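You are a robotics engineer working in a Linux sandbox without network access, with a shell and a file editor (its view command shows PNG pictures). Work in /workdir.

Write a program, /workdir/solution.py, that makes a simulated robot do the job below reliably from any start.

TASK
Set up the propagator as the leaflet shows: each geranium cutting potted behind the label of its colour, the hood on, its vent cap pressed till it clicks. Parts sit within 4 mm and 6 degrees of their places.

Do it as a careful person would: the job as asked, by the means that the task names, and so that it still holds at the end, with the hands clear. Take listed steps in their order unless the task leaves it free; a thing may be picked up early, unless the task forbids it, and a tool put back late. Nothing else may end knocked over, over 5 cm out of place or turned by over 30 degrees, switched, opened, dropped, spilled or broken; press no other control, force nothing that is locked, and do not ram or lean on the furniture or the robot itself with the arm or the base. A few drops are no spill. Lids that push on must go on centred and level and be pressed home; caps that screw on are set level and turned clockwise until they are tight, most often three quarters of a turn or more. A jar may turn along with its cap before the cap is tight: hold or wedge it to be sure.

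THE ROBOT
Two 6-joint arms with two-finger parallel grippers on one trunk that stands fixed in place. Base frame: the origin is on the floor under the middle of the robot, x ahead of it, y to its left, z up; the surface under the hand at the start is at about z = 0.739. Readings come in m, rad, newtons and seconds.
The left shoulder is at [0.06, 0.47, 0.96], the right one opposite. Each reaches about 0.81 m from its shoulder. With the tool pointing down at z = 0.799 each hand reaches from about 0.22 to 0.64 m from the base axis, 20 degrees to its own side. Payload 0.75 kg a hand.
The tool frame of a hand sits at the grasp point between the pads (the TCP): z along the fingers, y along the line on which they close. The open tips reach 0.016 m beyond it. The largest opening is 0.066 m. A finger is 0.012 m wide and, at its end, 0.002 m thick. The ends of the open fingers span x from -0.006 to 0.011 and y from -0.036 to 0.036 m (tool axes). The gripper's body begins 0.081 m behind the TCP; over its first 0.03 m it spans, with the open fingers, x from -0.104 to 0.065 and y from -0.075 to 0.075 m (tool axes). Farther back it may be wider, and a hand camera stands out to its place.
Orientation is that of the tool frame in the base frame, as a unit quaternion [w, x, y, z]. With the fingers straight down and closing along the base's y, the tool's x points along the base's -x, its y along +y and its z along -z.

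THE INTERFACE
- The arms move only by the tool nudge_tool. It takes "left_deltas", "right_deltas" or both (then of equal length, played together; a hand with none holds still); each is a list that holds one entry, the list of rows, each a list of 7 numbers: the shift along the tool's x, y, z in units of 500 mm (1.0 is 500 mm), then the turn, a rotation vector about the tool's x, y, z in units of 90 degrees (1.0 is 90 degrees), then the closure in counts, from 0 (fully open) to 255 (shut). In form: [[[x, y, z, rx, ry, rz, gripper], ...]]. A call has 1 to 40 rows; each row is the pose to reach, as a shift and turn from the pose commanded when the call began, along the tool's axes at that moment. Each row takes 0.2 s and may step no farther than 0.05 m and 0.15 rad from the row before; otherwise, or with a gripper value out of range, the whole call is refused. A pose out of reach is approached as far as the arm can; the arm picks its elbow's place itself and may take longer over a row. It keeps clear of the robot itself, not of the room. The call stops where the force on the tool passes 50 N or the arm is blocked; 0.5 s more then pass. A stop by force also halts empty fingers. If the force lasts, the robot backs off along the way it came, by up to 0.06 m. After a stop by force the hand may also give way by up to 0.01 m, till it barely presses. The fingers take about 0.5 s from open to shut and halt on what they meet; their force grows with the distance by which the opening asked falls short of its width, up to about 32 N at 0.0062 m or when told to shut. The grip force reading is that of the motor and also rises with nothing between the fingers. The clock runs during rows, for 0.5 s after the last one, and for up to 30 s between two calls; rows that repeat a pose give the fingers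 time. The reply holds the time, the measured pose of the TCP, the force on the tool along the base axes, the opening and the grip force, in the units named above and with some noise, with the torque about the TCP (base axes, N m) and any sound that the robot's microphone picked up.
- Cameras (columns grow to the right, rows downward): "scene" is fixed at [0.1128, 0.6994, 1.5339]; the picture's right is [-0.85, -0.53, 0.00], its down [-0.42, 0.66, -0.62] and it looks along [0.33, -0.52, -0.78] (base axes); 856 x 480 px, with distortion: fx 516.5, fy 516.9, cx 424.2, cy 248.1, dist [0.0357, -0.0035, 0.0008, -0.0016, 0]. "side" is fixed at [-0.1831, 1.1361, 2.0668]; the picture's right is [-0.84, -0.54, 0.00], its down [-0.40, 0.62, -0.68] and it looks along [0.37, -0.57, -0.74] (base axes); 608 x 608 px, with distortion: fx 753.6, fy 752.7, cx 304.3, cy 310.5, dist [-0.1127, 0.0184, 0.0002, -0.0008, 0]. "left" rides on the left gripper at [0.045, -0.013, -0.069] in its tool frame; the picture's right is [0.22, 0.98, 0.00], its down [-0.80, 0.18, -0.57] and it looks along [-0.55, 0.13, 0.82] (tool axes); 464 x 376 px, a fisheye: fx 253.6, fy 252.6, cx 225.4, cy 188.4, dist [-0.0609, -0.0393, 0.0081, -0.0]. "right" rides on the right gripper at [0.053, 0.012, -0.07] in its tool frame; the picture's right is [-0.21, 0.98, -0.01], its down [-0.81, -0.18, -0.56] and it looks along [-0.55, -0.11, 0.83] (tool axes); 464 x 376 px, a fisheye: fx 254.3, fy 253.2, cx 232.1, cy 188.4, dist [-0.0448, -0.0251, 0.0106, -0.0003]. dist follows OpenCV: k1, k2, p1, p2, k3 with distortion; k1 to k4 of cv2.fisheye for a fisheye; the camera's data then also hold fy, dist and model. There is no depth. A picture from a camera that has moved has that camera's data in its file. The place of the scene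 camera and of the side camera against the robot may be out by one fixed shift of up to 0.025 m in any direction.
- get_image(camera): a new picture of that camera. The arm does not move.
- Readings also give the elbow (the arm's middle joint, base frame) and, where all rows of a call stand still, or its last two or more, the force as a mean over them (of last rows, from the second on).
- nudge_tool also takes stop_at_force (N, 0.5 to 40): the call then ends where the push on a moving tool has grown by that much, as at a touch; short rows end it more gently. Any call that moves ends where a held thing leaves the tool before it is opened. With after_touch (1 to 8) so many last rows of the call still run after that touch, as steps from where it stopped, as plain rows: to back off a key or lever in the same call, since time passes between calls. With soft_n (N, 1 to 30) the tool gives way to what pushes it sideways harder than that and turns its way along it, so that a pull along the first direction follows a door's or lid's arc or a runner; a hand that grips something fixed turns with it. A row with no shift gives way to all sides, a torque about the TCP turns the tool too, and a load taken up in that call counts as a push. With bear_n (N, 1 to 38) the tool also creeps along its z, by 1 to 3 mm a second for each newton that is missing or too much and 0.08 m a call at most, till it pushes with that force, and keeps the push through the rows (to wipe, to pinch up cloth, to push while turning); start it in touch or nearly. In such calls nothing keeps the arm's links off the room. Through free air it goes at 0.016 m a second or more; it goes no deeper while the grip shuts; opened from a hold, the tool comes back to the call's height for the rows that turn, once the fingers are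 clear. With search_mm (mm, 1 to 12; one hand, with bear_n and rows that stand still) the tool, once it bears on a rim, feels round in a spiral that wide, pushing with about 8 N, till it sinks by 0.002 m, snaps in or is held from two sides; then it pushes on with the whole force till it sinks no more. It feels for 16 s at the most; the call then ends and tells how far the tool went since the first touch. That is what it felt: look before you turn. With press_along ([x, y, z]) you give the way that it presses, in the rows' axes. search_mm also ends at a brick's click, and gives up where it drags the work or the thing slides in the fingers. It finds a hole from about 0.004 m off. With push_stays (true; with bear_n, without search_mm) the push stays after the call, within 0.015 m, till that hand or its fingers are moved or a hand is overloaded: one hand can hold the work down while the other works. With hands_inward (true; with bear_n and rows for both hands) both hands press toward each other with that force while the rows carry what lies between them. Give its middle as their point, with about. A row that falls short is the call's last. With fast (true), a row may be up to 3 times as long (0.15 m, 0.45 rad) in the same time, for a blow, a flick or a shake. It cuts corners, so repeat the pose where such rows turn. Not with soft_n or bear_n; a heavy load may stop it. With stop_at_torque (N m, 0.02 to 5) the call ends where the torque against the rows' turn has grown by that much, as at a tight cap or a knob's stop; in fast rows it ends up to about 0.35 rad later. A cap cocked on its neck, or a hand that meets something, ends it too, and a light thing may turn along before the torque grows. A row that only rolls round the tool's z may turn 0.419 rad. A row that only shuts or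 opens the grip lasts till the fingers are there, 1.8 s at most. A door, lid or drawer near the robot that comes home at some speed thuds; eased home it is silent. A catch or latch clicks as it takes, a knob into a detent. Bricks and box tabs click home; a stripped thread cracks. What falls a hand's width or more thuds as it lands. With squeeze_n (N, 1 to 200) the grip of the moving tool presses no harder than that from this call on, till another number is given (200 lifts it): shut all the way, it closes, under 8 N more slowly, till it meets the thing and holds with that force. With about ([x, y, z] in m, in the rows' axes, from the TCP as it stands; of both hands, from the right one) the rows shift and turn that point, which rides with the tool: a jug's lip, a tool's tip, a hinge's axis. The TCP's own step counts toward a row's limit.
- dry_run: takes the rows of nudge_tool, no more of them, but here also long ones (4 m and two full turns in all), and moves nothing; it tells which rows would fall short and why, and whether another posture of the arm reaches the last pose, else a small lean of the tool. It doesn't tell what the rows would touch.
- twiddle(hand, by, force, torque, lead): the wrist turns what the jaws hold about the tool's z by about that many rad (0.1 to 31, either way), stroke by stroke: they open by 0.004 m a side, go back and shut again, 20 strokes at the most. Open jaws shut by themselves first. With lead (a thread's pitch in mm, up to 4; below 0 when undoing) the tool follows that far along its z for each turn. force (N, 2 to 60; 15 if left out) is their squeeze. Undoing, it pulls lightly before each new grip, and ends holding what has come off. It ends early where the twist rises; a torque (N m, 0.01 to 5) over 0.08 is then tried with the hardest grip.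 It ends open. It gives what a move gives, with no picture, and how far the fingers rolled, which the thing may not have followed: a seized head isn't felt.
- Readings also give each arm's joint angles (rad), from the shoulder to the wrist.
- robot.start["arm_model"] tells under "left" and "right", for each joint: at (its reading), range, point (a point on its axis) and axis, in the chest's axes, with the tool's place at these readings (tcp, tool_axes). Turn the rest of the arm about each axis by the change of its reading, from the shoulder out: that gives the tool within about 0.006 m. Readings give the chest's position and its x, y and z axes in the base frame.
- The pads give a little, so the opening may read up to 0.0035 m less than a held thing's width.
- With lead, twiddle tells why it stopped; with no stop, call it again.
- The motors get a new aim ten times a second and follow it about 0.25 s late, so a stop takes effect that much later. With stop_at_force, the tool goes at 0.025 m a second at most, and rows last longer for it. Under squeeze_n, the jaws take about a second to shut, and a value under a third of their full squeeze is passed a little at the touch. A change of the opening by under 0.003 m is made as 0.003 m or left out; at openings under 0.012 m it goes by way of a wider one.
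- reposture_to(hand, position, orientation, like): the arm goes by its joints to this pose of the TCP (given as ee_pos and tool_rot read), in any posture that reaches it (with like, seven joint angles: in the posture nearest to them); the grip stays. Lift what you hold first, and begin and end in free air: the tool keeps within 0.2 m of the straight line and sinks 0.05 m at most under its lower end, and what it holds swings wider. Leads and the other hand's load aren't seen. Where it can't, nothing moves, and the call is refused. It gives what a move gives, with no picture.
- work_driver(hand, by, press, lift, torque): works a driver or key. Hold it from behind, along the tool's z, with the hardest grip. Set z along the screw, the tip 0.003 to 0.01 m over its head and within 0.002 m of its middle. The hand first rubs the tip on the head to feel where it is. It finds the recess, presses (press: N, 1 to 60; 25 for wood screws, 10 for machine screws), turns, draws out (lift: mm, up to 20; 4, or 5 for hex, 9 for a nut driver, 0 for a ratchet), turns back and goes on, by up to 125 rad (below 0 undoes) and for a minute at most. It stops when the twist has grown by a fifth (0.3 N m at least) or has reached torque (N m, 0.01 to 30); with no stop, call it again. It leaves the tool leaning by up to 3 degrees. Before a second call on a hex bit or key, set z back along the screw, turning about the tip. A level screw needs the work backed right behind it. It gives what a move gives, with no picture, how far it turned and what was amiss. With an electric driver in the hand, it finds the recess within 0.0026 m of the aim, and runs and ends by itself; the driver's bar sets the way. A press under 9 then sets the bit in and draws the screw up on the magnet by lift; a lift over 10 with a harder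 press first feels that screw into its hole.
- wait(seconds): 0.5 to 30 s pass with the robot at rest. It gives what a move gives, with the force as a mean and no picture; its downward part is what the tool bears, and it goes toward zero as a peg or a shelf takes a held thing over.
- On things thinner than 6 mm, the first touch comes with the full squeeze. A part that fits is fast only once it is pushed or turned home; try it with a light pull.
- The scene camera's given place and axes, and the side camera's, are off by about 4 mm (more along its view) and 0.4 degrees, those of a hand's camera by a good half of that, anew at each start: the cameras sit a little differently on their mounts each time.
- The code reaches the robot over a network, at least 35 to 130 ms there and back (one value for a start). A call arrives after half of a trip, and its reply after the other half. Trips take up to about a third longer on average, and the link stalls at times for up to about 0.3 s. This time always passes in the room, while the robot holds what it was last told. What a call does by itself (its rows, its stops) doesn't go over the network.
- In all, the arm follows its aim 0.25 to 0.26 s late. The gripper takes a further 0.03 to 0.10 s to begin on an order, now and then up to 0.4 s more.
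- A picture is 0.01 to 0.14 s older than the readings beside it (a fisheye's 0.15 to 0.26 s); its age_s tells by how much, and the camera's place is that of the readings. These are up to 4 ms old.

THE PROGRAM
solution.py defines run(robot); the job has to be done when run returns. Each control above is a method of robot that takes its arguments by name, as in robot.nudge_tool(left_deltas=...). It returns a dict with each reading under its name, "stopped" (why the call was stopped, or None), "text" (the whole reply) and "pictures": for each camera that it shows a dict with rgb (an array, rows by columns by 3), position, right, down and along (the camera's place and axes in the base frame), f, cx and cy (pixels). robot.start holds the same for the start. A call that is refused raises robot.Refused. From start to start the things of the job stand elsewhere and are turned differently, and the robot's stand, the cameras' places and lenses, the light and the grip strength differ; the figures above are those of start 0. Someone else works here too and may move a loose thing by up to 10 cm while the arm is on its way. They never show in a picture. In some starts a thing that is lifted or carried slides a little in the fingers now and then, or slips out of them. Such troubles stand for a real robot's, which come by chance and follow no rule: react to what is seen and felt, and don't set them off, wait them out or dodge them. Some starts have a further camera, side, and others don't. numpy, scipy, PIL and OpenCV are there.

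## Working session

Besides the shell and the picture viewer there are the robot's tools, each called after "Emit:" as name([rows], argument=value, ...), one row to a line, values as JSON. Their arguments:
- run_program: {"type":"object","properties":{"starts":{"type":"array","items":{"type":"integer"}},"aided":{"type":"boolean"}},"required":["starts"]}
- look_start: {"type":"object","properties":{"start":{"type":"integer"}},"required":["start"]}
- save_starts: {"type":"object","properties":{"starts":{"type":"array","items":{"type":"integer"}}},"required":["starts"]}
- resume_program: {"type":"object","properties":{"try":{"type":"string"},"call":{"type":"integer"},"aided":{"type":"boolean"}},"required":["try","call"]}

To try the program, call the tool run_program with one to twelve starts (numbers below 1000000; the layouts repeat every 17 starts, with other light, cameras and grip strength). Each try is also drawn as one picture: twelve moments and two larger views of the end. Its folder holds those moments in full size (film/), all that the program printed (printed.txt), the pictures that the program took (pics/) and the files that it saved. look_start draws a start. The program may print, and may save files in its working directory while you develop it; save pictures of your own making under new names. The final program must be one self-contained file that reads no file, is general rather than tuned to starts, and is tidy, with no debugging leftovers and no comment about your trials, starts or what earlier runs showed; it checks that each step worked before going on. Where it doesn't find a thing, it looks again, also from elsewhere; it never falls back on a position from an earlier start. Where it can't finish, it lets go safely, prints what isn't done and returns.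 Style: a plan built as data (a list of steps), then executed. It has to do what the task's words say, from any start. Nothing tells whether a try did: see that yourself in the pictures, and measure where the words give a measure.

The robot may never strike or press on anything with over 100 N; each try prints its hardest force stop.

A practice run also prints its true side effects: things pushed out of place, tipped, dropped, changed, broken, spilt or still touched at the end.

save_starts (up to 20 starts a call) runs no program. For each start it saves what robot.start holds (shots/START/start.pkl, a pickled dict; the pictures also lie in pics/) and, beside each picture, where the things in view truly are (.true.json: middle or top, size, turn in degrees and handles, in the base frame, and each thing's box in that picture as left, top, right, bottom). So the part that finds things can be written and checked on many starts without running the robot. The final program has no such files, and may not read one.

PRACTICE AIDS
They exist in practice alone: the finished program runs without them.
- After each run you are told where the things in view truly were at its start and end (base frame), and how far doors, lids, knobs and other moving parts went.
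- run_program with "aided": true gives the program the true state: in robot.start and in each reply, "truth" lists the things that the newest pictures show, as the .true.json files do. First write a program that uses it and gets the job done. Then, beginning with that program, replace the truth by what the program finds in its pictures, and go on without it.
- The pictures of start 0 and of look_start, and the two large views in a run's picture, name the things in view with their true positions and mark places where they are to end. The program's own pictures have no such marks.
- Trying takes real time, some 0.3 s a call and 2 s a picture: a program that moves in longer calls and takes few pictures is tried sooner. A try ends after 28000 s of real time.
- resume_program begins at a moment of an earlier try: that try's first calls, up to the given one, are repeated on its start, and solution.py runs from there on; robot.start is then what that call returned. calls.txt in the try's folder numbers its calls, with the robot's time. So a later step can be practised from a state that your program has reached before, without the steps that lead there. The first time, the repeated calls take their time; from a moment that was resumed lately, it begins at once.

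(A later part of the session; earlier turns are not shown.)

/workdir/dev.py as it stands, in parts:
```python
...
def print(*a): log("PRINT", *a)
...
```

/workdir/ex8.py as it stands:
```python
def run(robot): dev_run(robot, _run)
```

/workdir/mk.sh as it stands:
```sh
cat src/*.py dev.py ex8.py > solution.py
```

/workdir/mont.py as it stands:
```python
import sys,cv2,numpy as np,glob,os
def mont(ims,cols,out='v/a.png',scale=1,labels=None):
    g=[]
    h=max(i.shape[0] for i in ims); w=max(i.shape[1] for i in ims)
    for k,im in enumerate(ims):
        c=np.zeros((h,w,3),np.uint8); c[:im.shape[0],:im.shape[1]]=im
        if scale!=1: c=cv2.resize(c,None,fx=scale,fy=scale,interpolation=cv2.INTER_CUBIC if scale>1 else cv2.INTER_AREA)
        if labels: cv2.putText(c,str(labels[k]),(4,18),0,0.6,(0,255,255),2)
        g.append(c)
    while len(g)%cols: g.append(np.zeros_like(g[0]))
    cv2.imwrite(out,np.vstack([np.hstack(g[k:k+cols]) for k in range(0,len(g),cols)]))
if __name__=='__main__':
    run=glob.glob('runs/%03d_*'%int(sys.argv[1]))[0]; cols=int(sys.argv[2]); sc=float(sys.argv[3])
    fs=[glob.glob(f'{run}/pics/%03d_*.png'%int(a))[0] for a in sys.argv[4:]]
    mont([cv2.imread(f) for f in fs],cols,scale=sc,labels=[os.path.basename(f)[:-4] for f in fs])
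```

Emit:
run_program(starts=[250,251,252,253,254,255,256,257])

```text
start 250: the program ran to its end; ended at 905 s after 490 calls; force stops 0; side effects: none; picture: runs/063_start250/film.png
truly, at the start (base frame, m): propagator base middle [0.462, 0.284, 0.769], turned -93.0 degrees; pot grid middle [0.33, 0.272, 0.75], turned -90.0 degrees; clay pot middle [0.314, 0.503, 0.771], turned -50.0 degrees; red geranium cutting middle [0.431, 0.078, 0.795], turned -110.0 degrees; red plant label middle [0.513, 0.591, 0.781], turned 104.0 degrees; clay pot middle [0.325, 0.628, 0.771], turned -125.0 degrees; white geranium cutting middle [0.375, -0.056, 0.795], turned -69.0 degrees; white plant label middle [0.518, 0.556, 0.781], turned -84.0 degrees; clay pot middle [0.428, 0.51, 0.771], turned -71.0 degrees; pink geranium cutting middle [0.326, 0.095, 0.795], turned -103.0 degrees; pink plant label middle [0.556, 0.508, 0.781], turned 89.0 degrees; clay pot middle [0.419, 0.651, 0.771], turned -97.0 degrees; purple geranium cutting middle [0.509, -0.006, 0.795], turned -64.0 degrees; purple plant label middle [0.517, 0.662, 0.781], turned -80.0 degrees; clear hood middle [0.636, 0.318, 0.802], turned -91.0 degrees; vent cap middle [0.642, 0.119, 0.755], turned -88.0 degrees
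truly, at the end (base frame, m): propagator base middle [0.463, 0.283, 0.769], turned -93.0 degrees; pot grid middle [0.463, 0.282, 0.777], turned -93.0 degrees; clay pot middle [0.476, 0.315, 0.779], turned -24.0 degrees; red geranium cutting middle [0.476, 0.383, 0.806], turned -126.0 degrees; red plant label middle [0.433, 0.382, 0.784], turned 88.0 degrees; clay pot middle [0.47, 0.185, 0.779], turned 150.0 degrees; white geranium cutting middle [0.475, 0.313, 0.806], turned 55.0 degrees; white plant label middle [0.429, 0.317, 0.784], turned 87.0 degrees; clay pot middle [0.478, 0.381, 0.779], turned -134.0 degrees; pink geranium cutting middle [0.474, 0.252, 0.806], turned -124.0 degrees; pink plant label middle [0.426, 0.252, 0.784], turned -93.0 degrees; clay pot middle [0.473, 0.25, 0.779], turned -83.0 degrees; purple geranium cutting middle [0.47, 0.186, 0.806], turned 33.0 degrees; purple plant label middle [0.424, 0.186, 0.784], turned 87.0 degrees; clear hood middle [0.464, 0.282, 0.84], turned -93.0 degrees; vent cap middle [0.46, 0.196, 0.883], turned -75.0 degrees
The propagator is set up.

start 251: the program ran to its end; ended at 1232 s after 631 calls; force stops 0; side effects: none; picture: runs/063_start251/film.png
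truly, at the start (base frame, m): propagator base middle [0.53, 0.135, 0.77], turned -87.0 degrees; pot grid middle [0.391, 0.117, 0.75], turned -83.0 degrees; clay pot middle [0.342, 0.332, 0.772], turned -90.0 degrees; red geranium cutting middle [0.423, -0.221, 0.796], turned -96.0 degrees; red plant label middle [0.586, 0.482, 0.782], turned 118.0 degrees; clay pot middle [0.325, 0.423, 0.772], turned -70.0 degrees; white geranium cutting middle [0.582, -0.089, 0.796], turned -103.0 degrees; white plant label middle [0.566, 0.45, 0.782], turned 104.0 degrees; clay pot middle [0.438, 0.348, 0.772], turned -87.0 degrees; pink geranium cutting middle [0.434, -0.091, 0.796], turned 150.0 degrees; pink plant label middle [0.605, 0.41, 0.782], turned 106.0 degrees; clay pot middle [0.516, 0.391, 0.772], turned -85.0 degrees; purple geranium cutting middle [0.519, -0.21, 0.796], turned -86.0 degrees; purple plant label middle [0.601, 0.361, 0.782], turned 112.0 degrees; clear hood middle [0.688, 0.1, 0.803], turned -95.0 degrees; vent cap middle [0.666, -0.158, 0.755], turned 43.0 degrees
truly, at the end (base frame, m): propagator base middle [0.525, 0.134, 0.77], turned -87.0 degrees; pot grid middle [0.525, 0.135, 0.778], turned -87.0 degrees; clay pot middle [0.532, 0.236, 0.78], turned -102.0 degrees; red geranium cutting middle [0.529, 0.235, 0.808], turned -87.0 degrees; red plant label middle [0.483, 0.234, 0.785], turned 93.0 degrees; clay pot middle [0.539, 0.101, 0.78], turned 113.0 degrees; white geranium cutting middle [0.536, 0.171, 0.808], turned -99.0 degrees; white plant label middle [0.485, 0.166, 0.785], turned 93.0 degrees; clay pot middle [0.535, 0.169, 0.78], turned -111.0 degrees; pink geranium cutting middle [0.54, 0.1, 0.808], turned -139.0 degrees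; pink plant label middle [0.489, 0.098, 0.785], turned 93.0 degrees; clay pot middle [0.543, 0.033, 0.78], turned -157.0 degrees; purple geranium cutting middle [0.545, 0.031, 0.808], turned -107.0 degrees; purple plant label middle [0.493, 0.031, 0.785], turned 93.0 degrees; clear hood middle [0.526, 0.133, 0.843], turned -87.0 degrees; vent cap middle [0.53, 0.044, 0.888], turned 47.0 degrees
seat white cutting: the fingers missed the white cutting
seat white cutting: the fingers missed the white cutting
The propagator is set up.

start 252: the program ran to its end; ended at 1385 s after 677 calls; force stops 0; side effects: none; picture: runs/063_start252/film.png
truly, at the start (base frame, m): propagator base middle [0.539, 0.075, 0.765], turned -95.0 degrees; pot grid middle [0.385, 0.098, 0.746], turned -97.0 degrees; clay pot middle [0.366, 0.317, 0.767], turned -80.0 degrees; red geranium cutting middle [0.498, -0.181, 0.791], turned -86.0 degrees; red plant label middle [0.621, 0.424, 0.777], turned -121.0 degrees; clay pot middle [0.422, 0.484, 0.767], turned -57.0 degrees; white geranium cutting middle [0.329, -0.115, 0.791], turned -112.0 degrees; white plant label middle [0.608, 0.365, 0.777], turned 74.0 degrees; clay pot middle [0.495, 0.292, 0.767], turned -91.0 degrees; pink geranium cutting middle [0.449, -0.115, 0.791], turned -119.0 degrees; pink plant label middle [0.559, 0.303, 0.777], turned -95.0 degrees; clay pot middle [0.517, 0.365, 0.767], turned -97.0 degrees; purple geranium cutting middle [0.379, -0.169, 0.791], turned -97.0 degrees; purple plant label middle [0.595, 0.337, 0.777], turned 77.0 degrees; clear hood middle [0.708, 0.061, 0.798], turned -100.0 degrees; vent cap middle [0.556, -0.212, 0.751], turned -136.0 degrees
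truly, at the end (base frame, m): propagator base middle [0.537, 0.091, 0.765], turned -95.0 degrees; pot grid middle [0.537, 0.092, 0.773], turned -96.0 degrees; clay pot middle [0.552, 0.123, 0.775], turned 49.0 degrees; red geranium cutting middle [0.554, 0.187, 0.803], turned -76.0 degrees; red plant label middle [0.51, 0.194, 0.78], turned 84.0 degrees; clay pot middle [0.558, 0.189, 0.775], turned 73.0 degrees; white geranium cutting middle [0.55, 0.123, 0.803], turned -27.0 degrees; white plant label middle [0.504, 0.128, 0.78], turned -96.0 degrees; clay pot middle [0.546, 0.057, 0.775], turned -81.0 degrees; pink geranium cutting middle [0.545, 0.055, 0.803], turned 167.0 degrees; pink plant label middle [0.559, 0.303, 0.777], turned -95.0 degrees; clay pot middle [0.539, -0.009, 0.775], turned -61.0 degrees; purple geranium cutting middle [0.541, -0.008, 0.803], turned -57.0 degrees; purple plant label middle [0.485, 0.03, 0.781], turned 175.0 degrees; clear hood middle [0.708, 0.061, 0.798], turned -100.0 degrees; vent cap middle [0.556, -0.212, 0.751], turned -136.0 degrees
seat purple label: the purple label is not seen in its place
seat purple label: the purple label is not seen in its place
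seat purple label: no hand can get at the purple label
seat purple label: no hand can get at the purple label
seat purple label: no hand can get at the purple label
seat purple label: no hand can get at the purple label
seat purple label: no hand can get at the purple label
seat purple label: the purple label is not where it was
Not done: seat purple label, seat pink label, stage cap, inspect grid, seat grid, seat purple pot, seat pink pot, seat white pot, seat red pot, seat red cutting, seat white cutting, seat pink cutting, seat purple cutting, seat white label, seat red label, seat hood, inspect hood, seat cap, press cap

start 253: the program ran to its end; ended at 1186 s after 601 calls; force stops 0; side effects: none; picture: runs/063_start253/film.png
truly, at the start (base frame, m): propagator base middle [0.488, 0.087, 0.768], turned 95.0 degrees; pot grid middle [0.334, 0.103, 0.749], turned -89.0 degrees; clay pot middle [0.316, 0.305, 0.771], turned -75.0 degrees; red geranium cutting middle [0.384, -0.209, 0.794], turned -177.0 degrees; red plant label middle [0.549, 0.495, 0.781], turned -72.0 degrees; clay pot middle [0.354, 0.438, 0.771], turned -89.0 degrees; white geranium cutting middle [0.543, -0.199, 0.794], turned -89.0 degrees; white plant label middle [0.576, 0.412, 0.781], turned 106.0 degrees; clay pot middle [0.443, 0.357, 0.771], turned -86.0 degrees; pink geranium cutting middle [0.372, -0.084, 0.794], turned 138.0 degrees; pink plant label middle [0.604, 0.363, 0.781], turned -73.0 degrees; clay pot middle [0.483, 0.458, 0.771], turned -89.0 degrees; purple geranium cutting middle [0.485, -0.109, 0.794], turned -101.0 degrees; purple plant label middle [0.596, 0.437, 0.781], turned 112.0 degrees; clear hood middle [0.652, 0.129, 0.801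], turned -85.0 degrees; vent cap middle [0.651, -0.135, 0.754], turned -95.0 degrees
truly, at the end (base frame, m): propagator base middle [0.482, 0.084, 0.768], turned 95.0 degrees; pot grid middle [0.482, 0.084, 0.776], turned -85.0 degrees; clay pot middle [0.491, 0.118, 0.778], turned -129.0 degrees; red geranium cutting middle [0.484, 0.187, 0.806], turned -159.0 degrees; red plant label middle [0.438, 0.18, 0.783], turned -85.0 degrees; clay pot middle [0.496, 0.052, 0.778], turned -174.0 degrees; white geranium cutting middle [0.49, 0.119, 0.806], turned -39.0 degrees; white plant label middle [0.444, 0.114, 0.783], turned 95.0 degrees; clay pot middle [0.501, -0.013, 0.778], turned 174.0 degrees; pink geranium cutting middle [0.497, 0.051, 0.806], turned 143.0 degrees; pink plant label middle [0.449, 0.048, 0.783], turned -84.0 degrees; clay pot middle [0.485, 0.183, 0.778], turned -142.0 degrees; purple geranium cutting middle [0.502, -0.015, 0.806], turned -125.0 degrees; purple plant label middle [0.454, -0.017, 0.783], turned 95.0 degrees; clear hood middle [0.481, 0.083, 0.84], turned -85.0 degrees; vent cap middle [0.488, -0.004, 0.883], turned -72.0 degrees
The propagator is set up.

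start 254: the program ran to its end; ended at 976 s after 516 calls; force stops 0; side effects: none; picture: runs/063_start254/film.png
truly, at the start (base frame, m): propagator base middle [0.465, 0.279, 0.758], turned -87.0 degrees; pot grid middle [0.329, 0.276, 0.739], turned -91.0 degrees; clay pot middle [0.259, 0.513, 0.761], turned -116.0 degrees; red geranium cutting middle [0.447, 0.05, 0.785], turned -64.0 degrees; red plant label middle [0.587, 0.574, 0.771], turned -73.0 degrees; clay pot middle [0.306, 0.613, 0.761], turned -84.0 degrees; white geranium cutting middle [0.492, -0.059, 0.785], turned 46.0 degrees; white plant label middle [0.607, 0.665, 0.771], turned 96.0 degrees; clay pot middle [0.425, 0.513, 0.761], turned -88.0 degrees; pink geranium cutting middle [0.367, 0.084, 0.785], turned -124.0 degrees; pink plant label middle [0.58, 0.627, 0.771], turned -84.0 degrees; clay pot middle [0.451, 0.592, 0.761], turned -101.0 degrees; purple geranium cutting middle [0.332, -0.05, 0.785], turned -113.0 degrees; purple plant label middle [0.588, 0.525, 0.771], turned -99.0 degrees; clear hood middle [0.607, 0.292, 0.792], turned -86.0 degrees; vent cap middle [0.597, 0.077, 0.744], turned -53.0 degrees
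truly, at the end (base frame, m): propagator base middle [0.468, 0.277, 0.758], turned -88.0 degrees; pot grid middle [0.467, 0.278, 0.767], turned -88.0 degrees; clay pot middle [0.481, 0.244, 0.769], turned -84.0 degrees; red geranium cutting middle [0.474, 0.375, 0.797], turned -63.0 degrees; red plant label middle [0.426, 0.377, 0.774], turned 92.0 degrees; clay pot middle [0.483, 0.177, 0.769], turned -156.0 degrees; white geranium cutting middle [0.481, 0.31, 0.797], turned -176.0 degrees; white plant label middle [0.43, 0.309, 0.774], turned -88.0 degrees; clay pot middle [0.479, 0.31, 0.769], turned 167.0 degrees; pink geranium cutting middle [0.482, 0.245, 0.797], turned -107.0 degrees; pink plant label middle [0.433, 0.242, 0.774], turned 92.0 degrees; clay pot middle [0.476, 0.377, 0.769], turned -68.0 degrees; purple geranium cutting middle [0.485, 0.178, 0.797], turned -4.0 degrees; purple plant label middle [0.435, 0.175, 0.774], turned 92.0 degrees; clear hood middle [0.467, 0.277, 0.831], turned -88.0 degrees; vent cap middle [0.47, 0.188, 0.875], turned -6.0 degrees
The propagator is set up.

start 255: the program ran to its end; ended at 975 s after 517 calls; force stops 0; side effects: none; picture: runs/063_start255/film.png
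truly, at the start (base frame, m): propagator base middle [0.521, 0.179, 0.761], turned -89.0 degrees; pot grid middle [0.385, 0.17, 0.743], turned -91.0 degrees; clay pot middle [0.334, 0.381, 0.764], turned -134.0 degrees; red geranium cutting middle [0.476, -0.03, 0.787], turned -19.0 degrees; red plant label middle [0.62, 0.561, 0.774], turned 104.0 degrees; clay pot middle [0.301, 0.502, 0.764], turned 80.0 degrees; white geranium cutting middle [0.393, -0.042, 0.787], turned -107.0 degrees; white plant label middle [0.614, 0.422, 0.774], turned 94.0 degrees; clay pot middle [0.456, 0.371, 0.764], turned -86.0 degrees; pink geranium cutting middle [0.405, -0.129, 0.787], turned -169.0 degrees; pink plant label middle [0.594, 0.471, 0.774], turned 94.0 degrees; clay pot middle [0.46, 0.485, 0.764], turned 160.0 degrees; purple geranium cutting middle [0.467, -0.141, 0.787], turned -83.0 degrees; purple plant label middle [0.592, 0.518, 0.774], turned 99.0 degrees; clear hood middle [0.677, 0.097, 0.794], turned -92.0 degrees; vent cap middle [0.609, -0.155, 0.748], turned -110.0 degrees
truly, at the end (base frame, m): propagator base middle [0.518, 0.18, 0.761], turned -90.0 degrees; pot grid middle [0.519, 0.181, 0.77], turned -90.0 degrees; clay pot middle [0.529, 0.213, 0.771], turned 155.0 degrees; red geranium cutting middle [0.533, 0.279, 0.798], turned 120.0 degrees; red plant label middle [0.483, 0.278, 0.776], turned 90.0 degrees; clay pot middle [0.53, 0.148, 0.771], turned 97.0 degrees; white geranium cutting middle [0.53, 0.215, 0.798], turned -119.0 degrees; white plant label middle [0.484, 0.213, 0.776], turned -90.0 degrees; clay pot middle [0.529, 0.277, 0.771], turned -84.0 degrees; pink geranium cutting middle [0.529, 0.149, 0.798], turned -78.0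 degrees; pink plant label middle [0.485, 0.148, 0.776], turned 90.0 degrees; clay pot middle [0.53, 0.083, 0.771], turned 74.0 degrees; purple geranium cutting middle [0.53, 0.08, 0.798], turned -133.0 degrees; purple plant label middle [0.484, 0.084, 0.776], turned 90.0 degrees; clear hood middle [0.516, 0.181, 0.832], turned -90.0 degrees; vent cap middle [0.517, 0.096, 0.874], turned -51.0 degrees
The propagator is set up.

start 256: the program ran to its end; ended at 951 s after 504 calls; force stops 0; side effects: none; picture: runs/063_start256/film.png
truly, at the start (base frame, m): propagator base middle [0.487, 0.141, 0.773], turned -90.0 degrees; pot grid middle [0.352, 0.152, 0.753], turned -92.0 degrees; clay pot middle [0.358, 0.352, 0.775], turned -127.0 degrees; red geranium cutting middle [0.442, -0.067, 0.8], turned -118.0 degrees; red plant label middle [0.563, 0.482, 0.785], turned 73.0 degrees; clay pot middle [0.292, 0.507, 0.775], turned -98.0 degrees; white geranium cutting middle [0.356, -0.171, 0.8], turned -126.0 degrees; white plant label middle [0.532, 0.39, 0.785], turned 93.0 degrees; clay pot middle [0.456, 0.342, 0.775], turned -71.0 degrees; pink geranium cutting middle [0.362, -0.034, 0.8], turned -134.0 degrees; pink plant label middle [0.564, 0.428, 0.785], turned 82.0 degrees; clay pot middle [0.396, 0.481, 0.775], turned -118.0 degrees; purple geranium cutting middle [0.472, -0.187, 0.8], turned -43.0 degrees; purple plant label middle [0.531, 0.343, 0.785], turned 88.0 degrees; clear hood middle [0.65, 0.07, 0.807], turned -83.0 degrees; vent cap middle [0.601, -0.119, 0.758], turned -98.0 degrees
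truly, at the end (base frame, m): propagator base middle [0.481, 0.141, 0.773], turned -91.0 degrees; pot grid middle [0.482, 0.14, 0.781], turned -91.0 degrees; clay pot middle [0.494, 0.175, 0.783], turned -159.0 degrees; red geranium cutting middle [0.492, 0.243, 0.812], turned -106.0 degrees; red plant label middle [0.447, 0.244, 0.788], turned -91.0 degrees; clay pot middle [0.493, 0.107, 0.783], turned 9.0 degrees; white geranium cutting middle [0.493, 0.175, 0.812], turned -33.0 degrees; white plant label middle [0.446, 0.176, 0.788], turned 88.0 degrees; clay pot middle [0.491, 0.039, 0.783], turned -53.0 degrees; pink geranium cutting middle [0.495, 0.105, 0.812], turned -159.0 degrees; pink plant label middle [0.444, 0.108, 0.788], turned -91.0 degrees; clay pot middle [0.496, 0.243, 0.783], turned -174.0 degrees; purple geranium cutting middle [0.494, 0.04, 0.812], turned -63.0 degrees; purple plant label middle [0.444, 0.039, 0.788], turned 89.0 degrees; clear hood middle [0.48, 0.142, 0.847], turned -91.0 degrees; vent cap middle [0.478, 0.053, 0.891], turned -71.0 degrees
The propagator is set up.

start 257: the program ran to its end; ended at 989 s after 532 calls; force stops 0; side effects: none; picture: runs/063_start257/film.png
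truly, at the start (base frame, m): propagator base middle [0.464, 0.041, 0.754], turned -107.0 degrees; pot grid middle [0.318, 0.101, 0.736], turned 88.0 degrees; clay pot middle [0.323, 0.297, 0.756], turned -73.0 degrees; red geranium cutting middle [0.358, -0.245, 0.779], turned -78.0 degrees; red plant label middle [0.52, 0.389, 0.767], turned 125.0 degrees; clay pot middle [0.33, 0.394, 0.756], turned -100.0 degrees; white geranium cutting middle [0.407, -0.302, 0.779], turned -90.0 degrees; white plant label middle [0.532, 0.357, 0.767], turned 115.0 degrees; clay pot middle [0.439, 0.252, 0.756], turned -93.0 degrees; pink geranium cutting middle [0.45, -0.211, 0.779], turned -113.0 degrees; pink plant label middle [0.574, 0.324, 0.767], turned 101.0 degrees; clay pot middle [0.414, 0.328, 0.756], turned -80.0 degrees; purple geranium cutting middle [0.327, -0.085, 0.779], turned -99.0 degrees; purple plant label middle [0.586, 0.269, 0.767], turned 113.0 degrees; clear hood middle [0.616, 0.019, 0.786], turned -101.0 degrees; vent cap middle [0.536, -0.202, 0.741], turned -103.0 degrees
truly, at the end (base frame, m): propagator base middle [0.466, 0.037, 0.754], turned -108.0 degrees; pot grid middle [0.466, 0.037, 0.762], turned -108.0 degrees; clay pot middle [0.506, 0.124, 0.764], turned 75.0 degrees; red geranium cutting middle [0.51, 0.124, 0.79], turned 101.0 degrees; red plant label middle [0.463, 0.138, 0.769], turned 72.0 degrees; clay pot middle [0.447, -0.057, 0.764], turned -72.0 degrees; white geranium cutting middle [0.487, 0.064, 0.79], turned -124.0 degrees; white plant label middle [0.444, 0.077, 0.769], turned 72.0 degrees; clay pot middle [0.486, 0.063, 0.764], turned -96.0 degrees; pink geranium cutting middle [0.469, 0.003, 0.79], turned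 -126.0 degrees; pink plant label middle [0.424, 0.017, 0.769], turned 72.0 degrees; clay pot middle [0.467, 0.003, 0.764], turned 100.0 degrees; purple geranium cutting middle [0.449, -0.057, 0.79], turned -95.0 degrees; purple plant label middle [0.403, -0.042, 0.769], turned 72.0 degrees; clear hood middle [0.466, 0.038, 0.823], turned -108.0 degrees; vent cap middle [0.44, -0.042, 0.865], turned -93.0 degrees
The propagator is set up.
```

```bash
cd /workdir && cmp solution.py solution_061.py && echo same && ls -d runs/06[2-9]* | tr '\n' ' '; cat m2.py; ls runs/063_start252/pics | grep png | wc -l
```

```text
same
runs/062_start242 runs/062_start243 runs/062_start244 runs/062_start245 runs/062_start246 runs/062_start247 runs/062_start248 runs/062_start249 runs/063_start250 runs/063_start251 runs/063_start252 runs/063_start253 runs/063_start254 runs/063_start255 runs/063_start256 runs/063_start257 import sys,glob,os,cv2
from mont import mont
run='runs/'+sys.argv[1]; cols=int(sys.argv[2]); sc=float(sys.argv[3])
fs=[glob.glob(f'{run}/pics/%03d_*.png'%int(a))[0] for a in sys.argv[4:]]
mont([cv2.imread(f) for f in fs],cols,scale=sc,labels=[os.path.basename(f)[:-4] for f in fs])
182
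```

View /workdir/runs/063_start252/film.png

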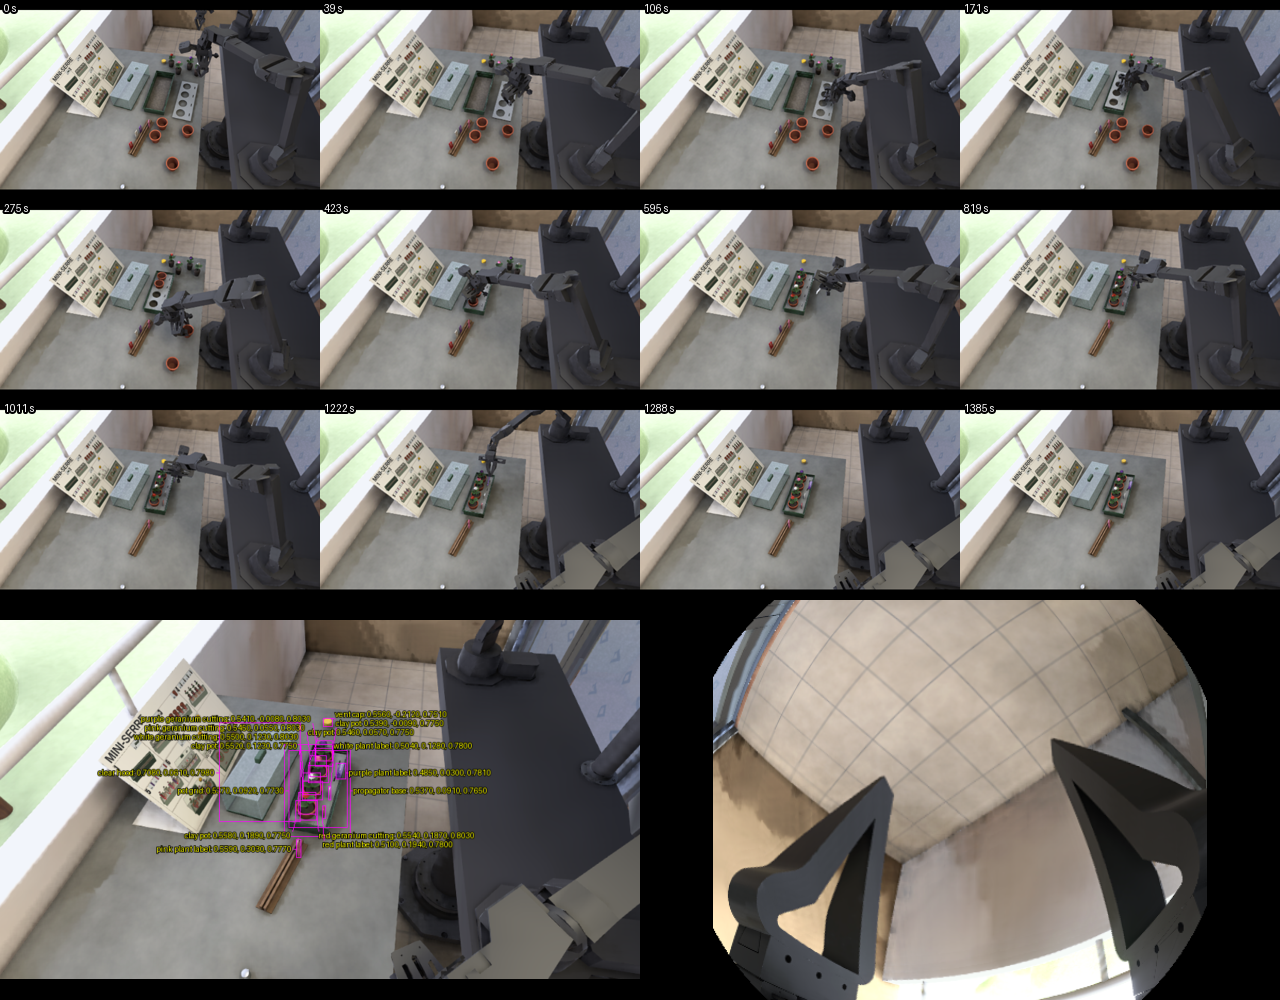

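```bash
cd /workdir && python - <<'E'
import os
fs=sorted((int(f.split('_')[0]),f[:-4].split('_')[1][0]) for f in os.listdir('runs/063_start252/pics') if f.endswith('png'))
T={int(l.split()[0]):float(l.split()[1]) for l in open('runs/063_start252/calls.txt') if l.strip()}
print(' '.join(f'{n}{c}@{T.get(n,0):.0f}' for n,c in fs if T.get(n,0)>600))
E
```

```text
317r@602 319r@603 325r@621 328r@628 336r@642 341l@650 344l@653 346l@655 351l@665 358l@683 361l@686 363l@693 379l@744 381l@748 383l@753 385l@756 388l@764 390l@770 396l@778 401l@788 403l@789 405l@792 427l@846 429l@850 431l@856 443l@887 445l@890 447l@894 450l@901 453l@907 455l@912 460l@924 466l@940 469l@949 471l@953 485l@982 488l@990 490l@996 492l@1002 494l@1005 518l@1066 521l@1075 523l@1078 526l@1084 550l@1142 553l@1147 555l@1151 557l@1153 569l@1172 573l@1181 575l@1184 586l@1204 589l@1208 592l@1216 594l@1222 606l@1240 608l@1246 610l@1246 612l@1252 615s@1255 616s@1258 619r@1267 621r@1268 623r@1272 625r@1275 628r@1287 630r@1288 635r@1296 639r@1309 641r@1309 643r@1314 655r@1338 657r@1339 659r@1343 661r@1352 664s@1354 665s@1358 668r@1362 670r@1364 672r@1373 675s@1379 676s@1384
```

```bash
cd /workdir && python m2.py 063_start252 4 0.75 460 466 471 485 490 518 526 550 557 569 586 589 && sh mk.sh
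```

```text
(no output)
```

View /workdir/v/a.png

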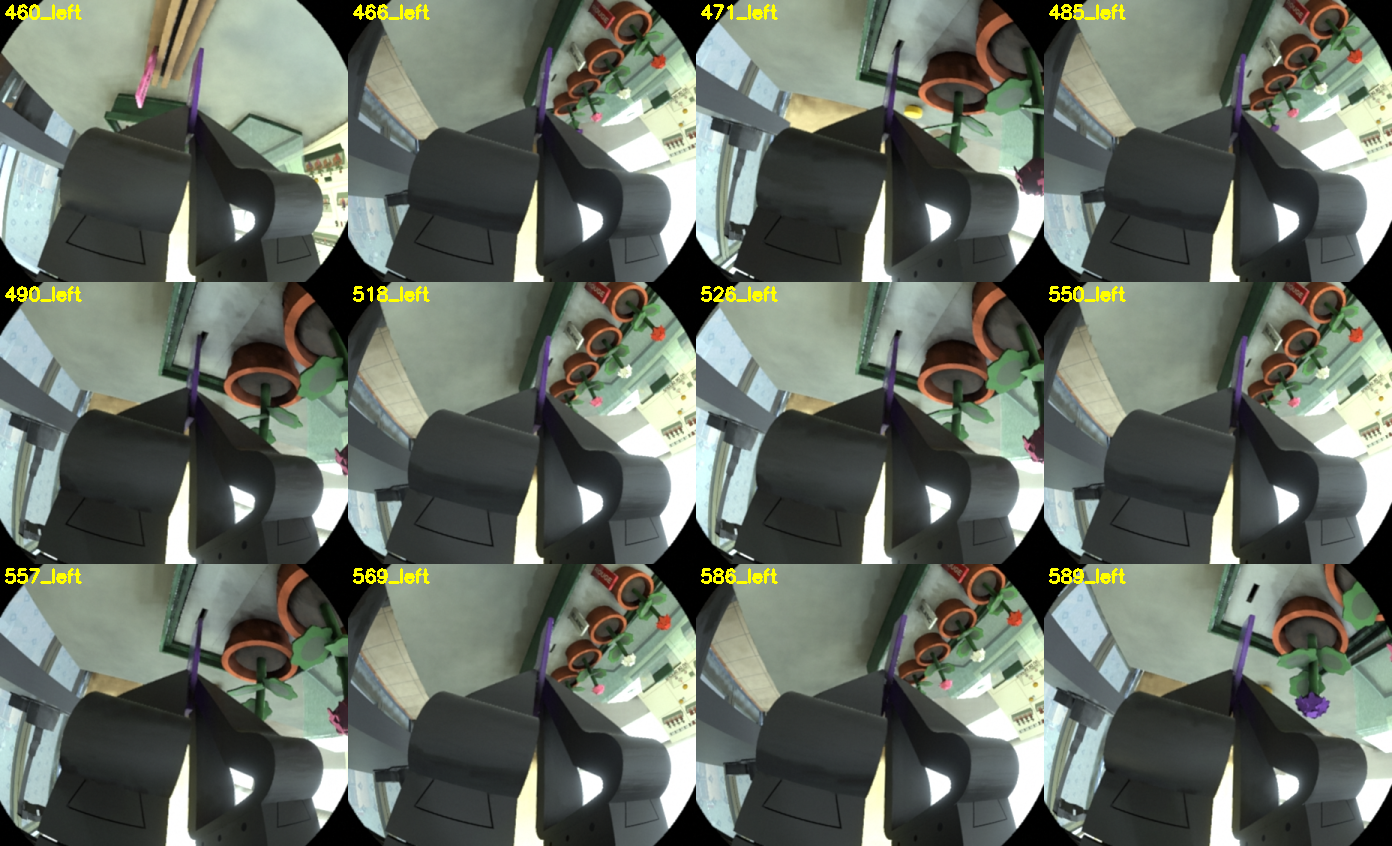

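Emit:
run_program(starts=[252,251,269,286,303,320], aided=true)

```text
start 252: the program ran to its end; ended at 1090 s after 551 calls; force stops 0; side effects: none; picture: runs/064_start252/film.png
truly, at the start (base frame, m): propagator base middle [0.539, 0.075, 0.765], turned -95.0 degrees; pot grid middle [0.385, 0.098, 0.746], turned -97.0 degrees; clay pot middle [0.366, 0.317, 0.767], turned -80.0 degrees; red geranium cutting middle [0.498, -0.181, 0.791], turned -86.0 degrees; red plant label middle [0.621, 0.424, 0.777], turned -121.0 degrees; clay pot middle [0.422, 0.484, 0.767], turned -57.0 degrees; white geranium cutting middle [0.329, -0.115, 0.791], turned -112.0 degrees; white plant label middle [0.608, 0.365, 0.777], turned 74.0 degrees; clay pot middle [0.495, 0.292, 0.767], turned -91.0 degrees; pink geranium cutting middle [0.449, -0.115, 0.791], turned -119.0 degrees; pink plant label middle [0.559, 0.303, 0.777], turned -95.0 degrees; clay pot middle [0.517, 0.365, 0.767], turned -97.0 degrees; purple geranium cutting middle [0.379, -0.169, 0.791], turned -97.0 degrees; purple plant label middle [0.595, 0.337, 0.777], turned 77.0 degrees; clear hood middle [0.708, 0.061, 0.798], turned -100.0 degrees; vent cap middle [0.556, -0.212, 0.751], turned -136.0 degrees
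truly, at the end (base frame, m): propagator base middle [0.533, 0.064, 0.765], turned -96.0 degrees; pot grid middle [0.532, 0.063, 0.773], turned -95.0 degrees; clay pot middle [0.547, 0.096, 0.775], turned 51.0 degrees; red geranium cutting middle [0.551, 0.162, 0.803], turned -91.0 degrees; red plant label middle [0.506, 0.167, 0.78], turned 85.0 degrees; clay pot middle [0.554, 0.162, 0.775], turned 78.0 degrees; white geranium cutting middle [0.546, 0.096, 0.803], turned -36.0 degrees; white plant label middle [0.5, 0.101, 0.78], turned -96.0 degrees; clay pot middle [0.534, -0.036, 0.775], turned 173.0 degrees; pink geranium cutting middle [0.54, 0.029, 0.803], turned 160.0 degrees; pink plant label middle [0.493, 0.033, 0.78], turned -95.0 degrees; clay pot middle [0.541, 0.03, 0.775], turned -104.0 degrees; purple geranium cutting middle [0.533, -0.037, 0.803], turned 164.0 degrees; purple plant label middle [0.488, -0.032, 0.78], turned 85.0 degrees; clear hood middle [0.534, 0.065, 0.837], turned -96.0 degrees; vent cap middle [0.526, -0.022, 0.881], turned -97.0 degrees

start 251: the program ran to its end; ended at 1058 s after 560 calls; force stops 0; side effects: none; picture: runs/064_start251/film.png
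truly, at the start (base frame, m): propagator base middle [0.53, 0.135, 0.77], turned -87.0 degrees; pot grid middle [0.391, 0.117, 0.75], turned -83.0 degrees; clay pot middle [0.342, 0.332, 0.772], turned -90.0 degrees; red geranium cutting middle [0.423, -0.221, 0.796], turned -96.0 degrees; red plant label middle [0.586, 0.482, 0.782], turned 118.0 degrees; clay pot middle [0.325, 0.423, 0.772], turned -70.0 degrees; white geranium cutting middle [0.582, -0.089, 0.796], turned -103.0 degrees; white plant label middle [0.566, 0.45, 0.782], turned 104.0 degrees; clay pot middle [0.438, 0.348, 0.772], turned -87.0 degrees; pink geranium cutting middle [0.434, -0.091, 0.796], turned 150.0 degrees; pink plant label middle [0.605, 0.41, 0.782], turned 106.0 degrees; clay pot middle [0.516, 0.391, 0.772], turned -85.0 degrees; purple geranium cutting middle [0.519, -0.21, 0.796], turned -86.0 degrees; purple plant label middle [0.601, 0.361, 0.782], turned 112.0 degrees; clear hood middle [0.688, 0.1, 0.803], turned -95.0 degrees; vent cap middle [0.666, -0.158, 0.755], turned 43.0 degrees
truly, at the end (base frame, m): propagator base middle [0.522, 0.139, 0.77], turned -87.0 degrees; pot grid middle [0.523, 0.139, 0.778], turned -87.0 degrees; clay pot middle [0.533, 0.173, 0.78], turned -72.0 degrees; red geranium cutting middle [0.526, 0.241, 0.808], turned -86.0 degrees; red plant label middle [0.479, 0.239, 0.785], turned 93.0 degrees; clay pot middle [0.529, 0.242, 0.78], turned -110.0 degrees; white geranium cutting middle [0.534, 0.175, 0.808], turned -141.0 degrees; white plant label middle [0.483, 0.171, 0.785], turned 93.0 degrees; clay pot middle [0.54, 0.038, 0.78], turned -159.0 degrees; pink geranium cutting middle [0.537, 0.107, 0.808], turned -139.0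 degrees; pink plant label middle [0.488, 0.103, 0.785], turned 93.0 degrees; clay pot middle [0.536, 0.106, 0.78], turned -139.0 degrees; purple geranium cutting middle [0.54, 0.036, 0.808], turned -110.0 degrees; purple plant label middle [0.492, 0.035, 0.785], turned 93.0 degrees; clear hood middle [0.523, 0.139, 0.843], turned -87.0 degrees; vent cap middle [0.527, 0.05, 0.888], turned 42.0 degrees

start 269: the program ran to its end; ended at 1085 s after 569 calls; force stops 0; side effects: none; picture: runs/064_start269/film.png
truly, at the start (base frame, m): propagator base middle [0.539, 0.075, 0.765], turned -95.0 degrees; pot grid middle [0.385, 0.098, 0.746], turned -97.0 degrees; clay pot middle [0.366, 0.317, 0.767], turned -80.0 degrees; red geranium cutting middle [0.498, -0.181, 0.791], turned -86.0 degrees; red plant label middle [0.621, 0.424, 0.777], turned -121.0 degrees; clay pot middle [0.422, 0.484, 0.767], turned -57.0 degrees; white geranium cutting middle [0.329, -0.115, 0.791], turned -112.0 degrees; white plant label middle [0.608, 0.365, 0.777], turned 74.0 degrees; clay pot middle [0.495, 0.292, 0.767], turned -91.0 degrees; pink geranium cutting middle [0.449, -0.115, 0.791], turned -119.0 degrees; pink plant label middle [0.559, 0.303, 0.777], turned -95.0 degrees; clay pot middle [0.517, 0.365, 0.767], turned -97.0 degrees; purple geranium cutting middle [0.379, -0.169, 0.791], turned -97.0 degrees; purple plant label middle [0.595, 0.337, 0.777], turned 77.0 degrees; clear hood middle [0.708, 0.061, 0.798], turned -100.0 degrees; vent cap middle [0.556, -0.212, 0.751], turned -136.0 degrees
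truly, at the end (base frame, m): propagator base middle [0.535, 0.071, 0.765], turned -95.0 degrees; pot grid middle [0.535, 0.071, 0.773], turned -95.0 degrees; clay pot middle [0.55, 0.104, 0.775], turned 51.0 degrees; red geranium cutting middle [0.553, 0.17, 0.803], turned -89.0 degrees; red plant label middle [0.507, 0.174, 0.78], turned 86.0 degrees; clay pot middle [0.555, 0.17, 0.775], turned 73.0 degrees; white geranium cutting middle [0.547, 0.103, 0.803], turned -36.0 degrees; white plant label middle [0.503, 0.108, 0.78], turned -95.0 degrees; clay pot middle [0.539, -0.029, 0.775], turned 176.0 degrees; pink geranium cutting middle [0.544, 0.036, 0.803], turned 160.0 degrees; pink plant label middle [0.497, 0.04, 0.78], turned -95.0 degrees; clay pot middle [0.544, 0.038, 0.775], turned -102.0 degrees; purple geranium cutting middle [0.538, -0.03, 0.803], turned 157.0 degrees; purple plant label middle [0.49, -0.025, 0.78], turned 85.0 degrees; clear hood middle [0.535, 0.073, 0.837], turned -95.0 degrees; vent cap middle [0.528, -0.015, 0.881], turned -96.0 degrees

start 286: the program ran to its end; ended at 1112 s after 572 calls; force stops 0; side effects: none; picture: runs/064_start286/film.png
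truly, at the start (base frame, m): propagator base middle [0.539, 0.075, 0.765], turned -95.0 degrees; pot grid middle [0.385, 0.098, 0.746], turned -97.0 degrees; clay pot middle [0.366, 0.317, 0.767], turned -80.0 degrees; red geranium cutting middle [0.498, -0.181, 0.791], turned -86.0 degrees; red plant label middle [0.621, 0.424, 0.777], turned -121.0 degrees; clay pot middle [0.422, 0.485, 0.767], turned -57.0 degrees; white geranium cutting middle [0.329, -0.115, 0.791], turned -112.0 degrees; white plant label middle [0.608, 0.366, 0.777], turned 74.0 degrees; clay pot middle [0.495, 0.292, 0.767], turned -91.0 degrees; pink geranium cutting middle [0.449, -0.115, 0.791], turned -119.0 degrees; pink plant label middle [0.559, 0.303, 0.777], turned -95.0 degrees; clay pot middle [0.517, 0.365, 0.767], turned -97.0 degrees; purple geranium cutting middle [0.379, -0.169, 0.791], turned -97.0 degrees; purple plant label middle [0.595, 0.338, 0.777], turned 77.0 degrees; clear hood middle [0.708, 0.061, 0.798], turned -100.0 degrees; vent cap middle [0.556, -0.212, 0.751], turned -136.0 degrees
truly, at the end (base frame, m): propagator base middle [0.539, 0.08, 0.765], turned -95.0 degrees; pot grid middle [0.54, 0.081, 0.773], turned -95.0 degrees; clay pot middle [0.554, 0.113, 0.775], turned 114.0 degrees; red geranium cutting middle [0.556, 0.178, 0.803], turned -89.0 degrees; red plant label middle [0.511, 0.183, 0.78], turned 85.0 degrees; clay pot middle [0.548, 0.046, 0.775], turned -57.0 degrees; white geranium cutting middle [0.553, 0.115, 0.803], turned -138.0 degrees; white plant label middle [0.506, 0.116, 0.78], turned -95.0 degrees; clay pot middle [0.543, -0.02, 0.775], turned 178.0 degrees; pink geranium cutting middle [0.549, 0.044, 0.803], turned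 164.0 degrees; pink plant label middle [0.501, 0.05, 0.78], turned -95.0 degrees; clay pot middle [0.559, 0.179, 0.775], turned -131.0 degrees; purple geranium cutting middle [0.544, -0.02, 0.803], turned -55.0 degrees; purple plant label middle [0.497, -0.016, 0.78], turned 85.0 degrees; clear hood middle [0.539, 0.08, 0.837], turned -95.0 degrees; vent cap middle [0.532, -0.007, 0.881], turned -98.0 degrees

start 303: the program ran to its end; ended at 970 s after 521 calls; force stops 0; side effects: none; picture: runs/064_start303/film.png
truly, at the start (base frame, m): propagator base middle [0.539, 0.075, 0.765], turned -95.0 degrees; pot grid middle [0.385, 0.098, 0.746], turned -97.0 degrees; clay pot middle [0.366, 0.317, 0.767], turned -80.0 degrees; red geranium cutting middle [0.498, -0.181, 0.791], turned -86.0 degrees; red plant label middle [0.621, 0.424, 0.777], turned -121.0 degrees; clay pot middle [0.422, 0.485, 0.767], turned -57.0 degrees; white geranium cutting middle [0.329, -0.115, 0.791], turned -112.0 degrees; white plant label middle [0.608, 0.366, 0.777], turned 74.0 degrees; clay pot middle [0.495, 0.292, 0.767], turned -91.0 degrees; pink geranium cutting middle [0.449, -0.115, 0.791], turned -119.0 degrees; pink plant label middle [0.559, 0.303, 0.777], turned -95.0 degrees; clay pot middle [0.517, 0.365, 0.767], turned -97.0 degrees; purple geranium cutting middle [0.379, -0.169, 0.791], turned -97.0 degrees; purple plant label middle [0.595, 0.338, 0.777], turned 77.0 degrees; clear hood middle [0.708, 0.061, 0.798], turned -100.0 degrees; vent cap middle [0.556, -0.212, 0.751], turned -136.0 degrees
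truly, at the end (base frame, m): propagator base middle [0.533, 0.073, 0.765], turned -96.0 degrees; pot grid middle [0.534, 0.073, 0.773], turned -96.0 degrees; clay pot middle [0.556, 0.171, 0.775], turned 82.0 degrees; red geranium cutting middle [0.554, 0.172, 0.803], turned -100.0 degrees; red plant label middle [0.509, 0.177, 0.78], turned 84.0 degrees; clay pot middle [0.542, 0.039, 0.775], turned -59.0 degrees; white geranium cutting middle [0.55, 0.106, 0.803], turned -143.0 degrees; white plant label middle [0.501, 0.11, 0.78], turned -96.0 degrees; clay pot middle [0.535, -0.027, 0.775], turned 174.0 degrees; pink geranium cutting middle [0.543, 0.037, 0.803], turned 163.0 degrees; pink plant label middle [0.495, 0.043, 0.78], turned -96.0 degrees; clay pot middle [0.549, 0.105, 0.775], turned -103.0 degrees; purple geranium cutting middle [0.538, -0.027, 0.803], turned -58.0 degrees; purple plant label middle [0.487, -0.022, 0.78], turned 84.0 degrees; clear hood middle [0.534, 0.072, 0.837], turned -96.0 degrees; vent cap middle [0.524, -0.016, 0.881], turned -98.0 degrees

start 320: the program ran to its end; ended at 1019 s after 533 calls; force stops 0; side effects: none; picture: runs/064_start320/film.png
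truly, at the start (base frame, m): propagator base middle [0.539, 0.075, 0.765], turned -95.0 degrees; pot grid middle [0.385, 0.098, 0.746], turned -97.0 degrees; clay pot middle [0.366, 0.317, 0.767], turned -80.0 degrees; red geranium cutting middle [0.498, -0.181, 0.791], turned -86.0 degrees; red plant label middle [0.621, 0.424, 0.777], turned -121.0 degrees; clay pot middle [0.422, 0.485, 0.767], turned -57.0 degrees; white geranium cutting middle [0.329, -0.115, 0.791], turned -112.0 degrees; white plant label middle [0.608, 0.366, 0.777], turned 74.0 degrees; clay pot middle [0.495, 0.292, 0.767], turned -91.0 degrees; pink geranium cutting middle [0.449, -0.115, 0.791], turned -119.0 degrees; pink plant label middle [0.559, 0.303, 0.777], turned -95.0 degrees; clay pot middle [0.517, 0.365, 0.767], turned -97.0 degrees; purple geranium cutting middle [0.379, -0.169, 0.791], turned -97.0 degrees; purple plant label middle [0.595, 0.338, 0.777], turned 77.0 degrees; clear hood middle [0.708, 0.061, 0.798], turned -100.0 degrees; vent cap middle [0.556, -0.212, 0.751], turned -136.0 degrees
truly, at the end (base frame, m): propagator base middle [0.532, 0.068, 0.765], turned -96.0 degrees; pot grid middle [0.532, 0.068, 0.773], turned -96.0 degrees; clay pot middle [0.554, 0.167, 0.775], turned 79.0 degrees; red geranium cutting middle [0.551, 0.167, 0.803], turned -90.0 degrees; red plant label middle [0.505, 0.172, 0.78], turned 84.0 degrees; clay pot middle [0.541, 0.034, 0.775], turned -60.0 degrees; white geranium cutting middle [0.548, 0.102, 0.803], turned -141.0 degrees; white plant label middle [0.5, 0.106, 0.78], turned -96.0 degrees; clay pot middle [0.547, 0.101, 0.775], turned -95.0 degrees; pink geranium cutting middle [0.542, 0.034, 0.803], turned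 161.0 degrees; pink plant label middle [0.493, 0.038, 0.78], turned -96.0 degrees; clay pot middle [0.534, -0.032, 0.775], turned -58.0 degrees; purple geranium cutting middle [0.533, -0.032, 0.803], turned 159.0 degrees; purple plant label middle [0.485, -0.027, 0.78], turned 84.0 degrees; clear hood middle [0.532, 0.067, 0.837], turned -96.0 degrees; vent cap middle [0.523, -0.02, 0.881], turned -98.0 degrees
```

```bash
cd /workdir && python sm.py 064
```

```text
## 064_start251 154:relay-recu | 204:relay-whcu | 546:heard: snap | 560:The propagator is set up.
## 064_start252 154:relay-recu | 316:ins-whla | 536:heard: snap | 551:The propagator is set up.
## 064_start269 154:relay-recu | 359:ins-rela | 554:heard: snap | 569:The propagator is set up.
## 064_start286 160:relay-recu | 480:SEAT hood False [0.4 -4.2 1.4] 2 | 502:ins-hox2 | 561:heard: snap | 572:The propagator is set up.
## 064_start303 156:relay-recu | 509:heard: snap | 521:The propagator is set up.
## 064_start320 154:relay-recu | 471:ins-ho | 522:heard: snap | 533:The propagator is set up.
```

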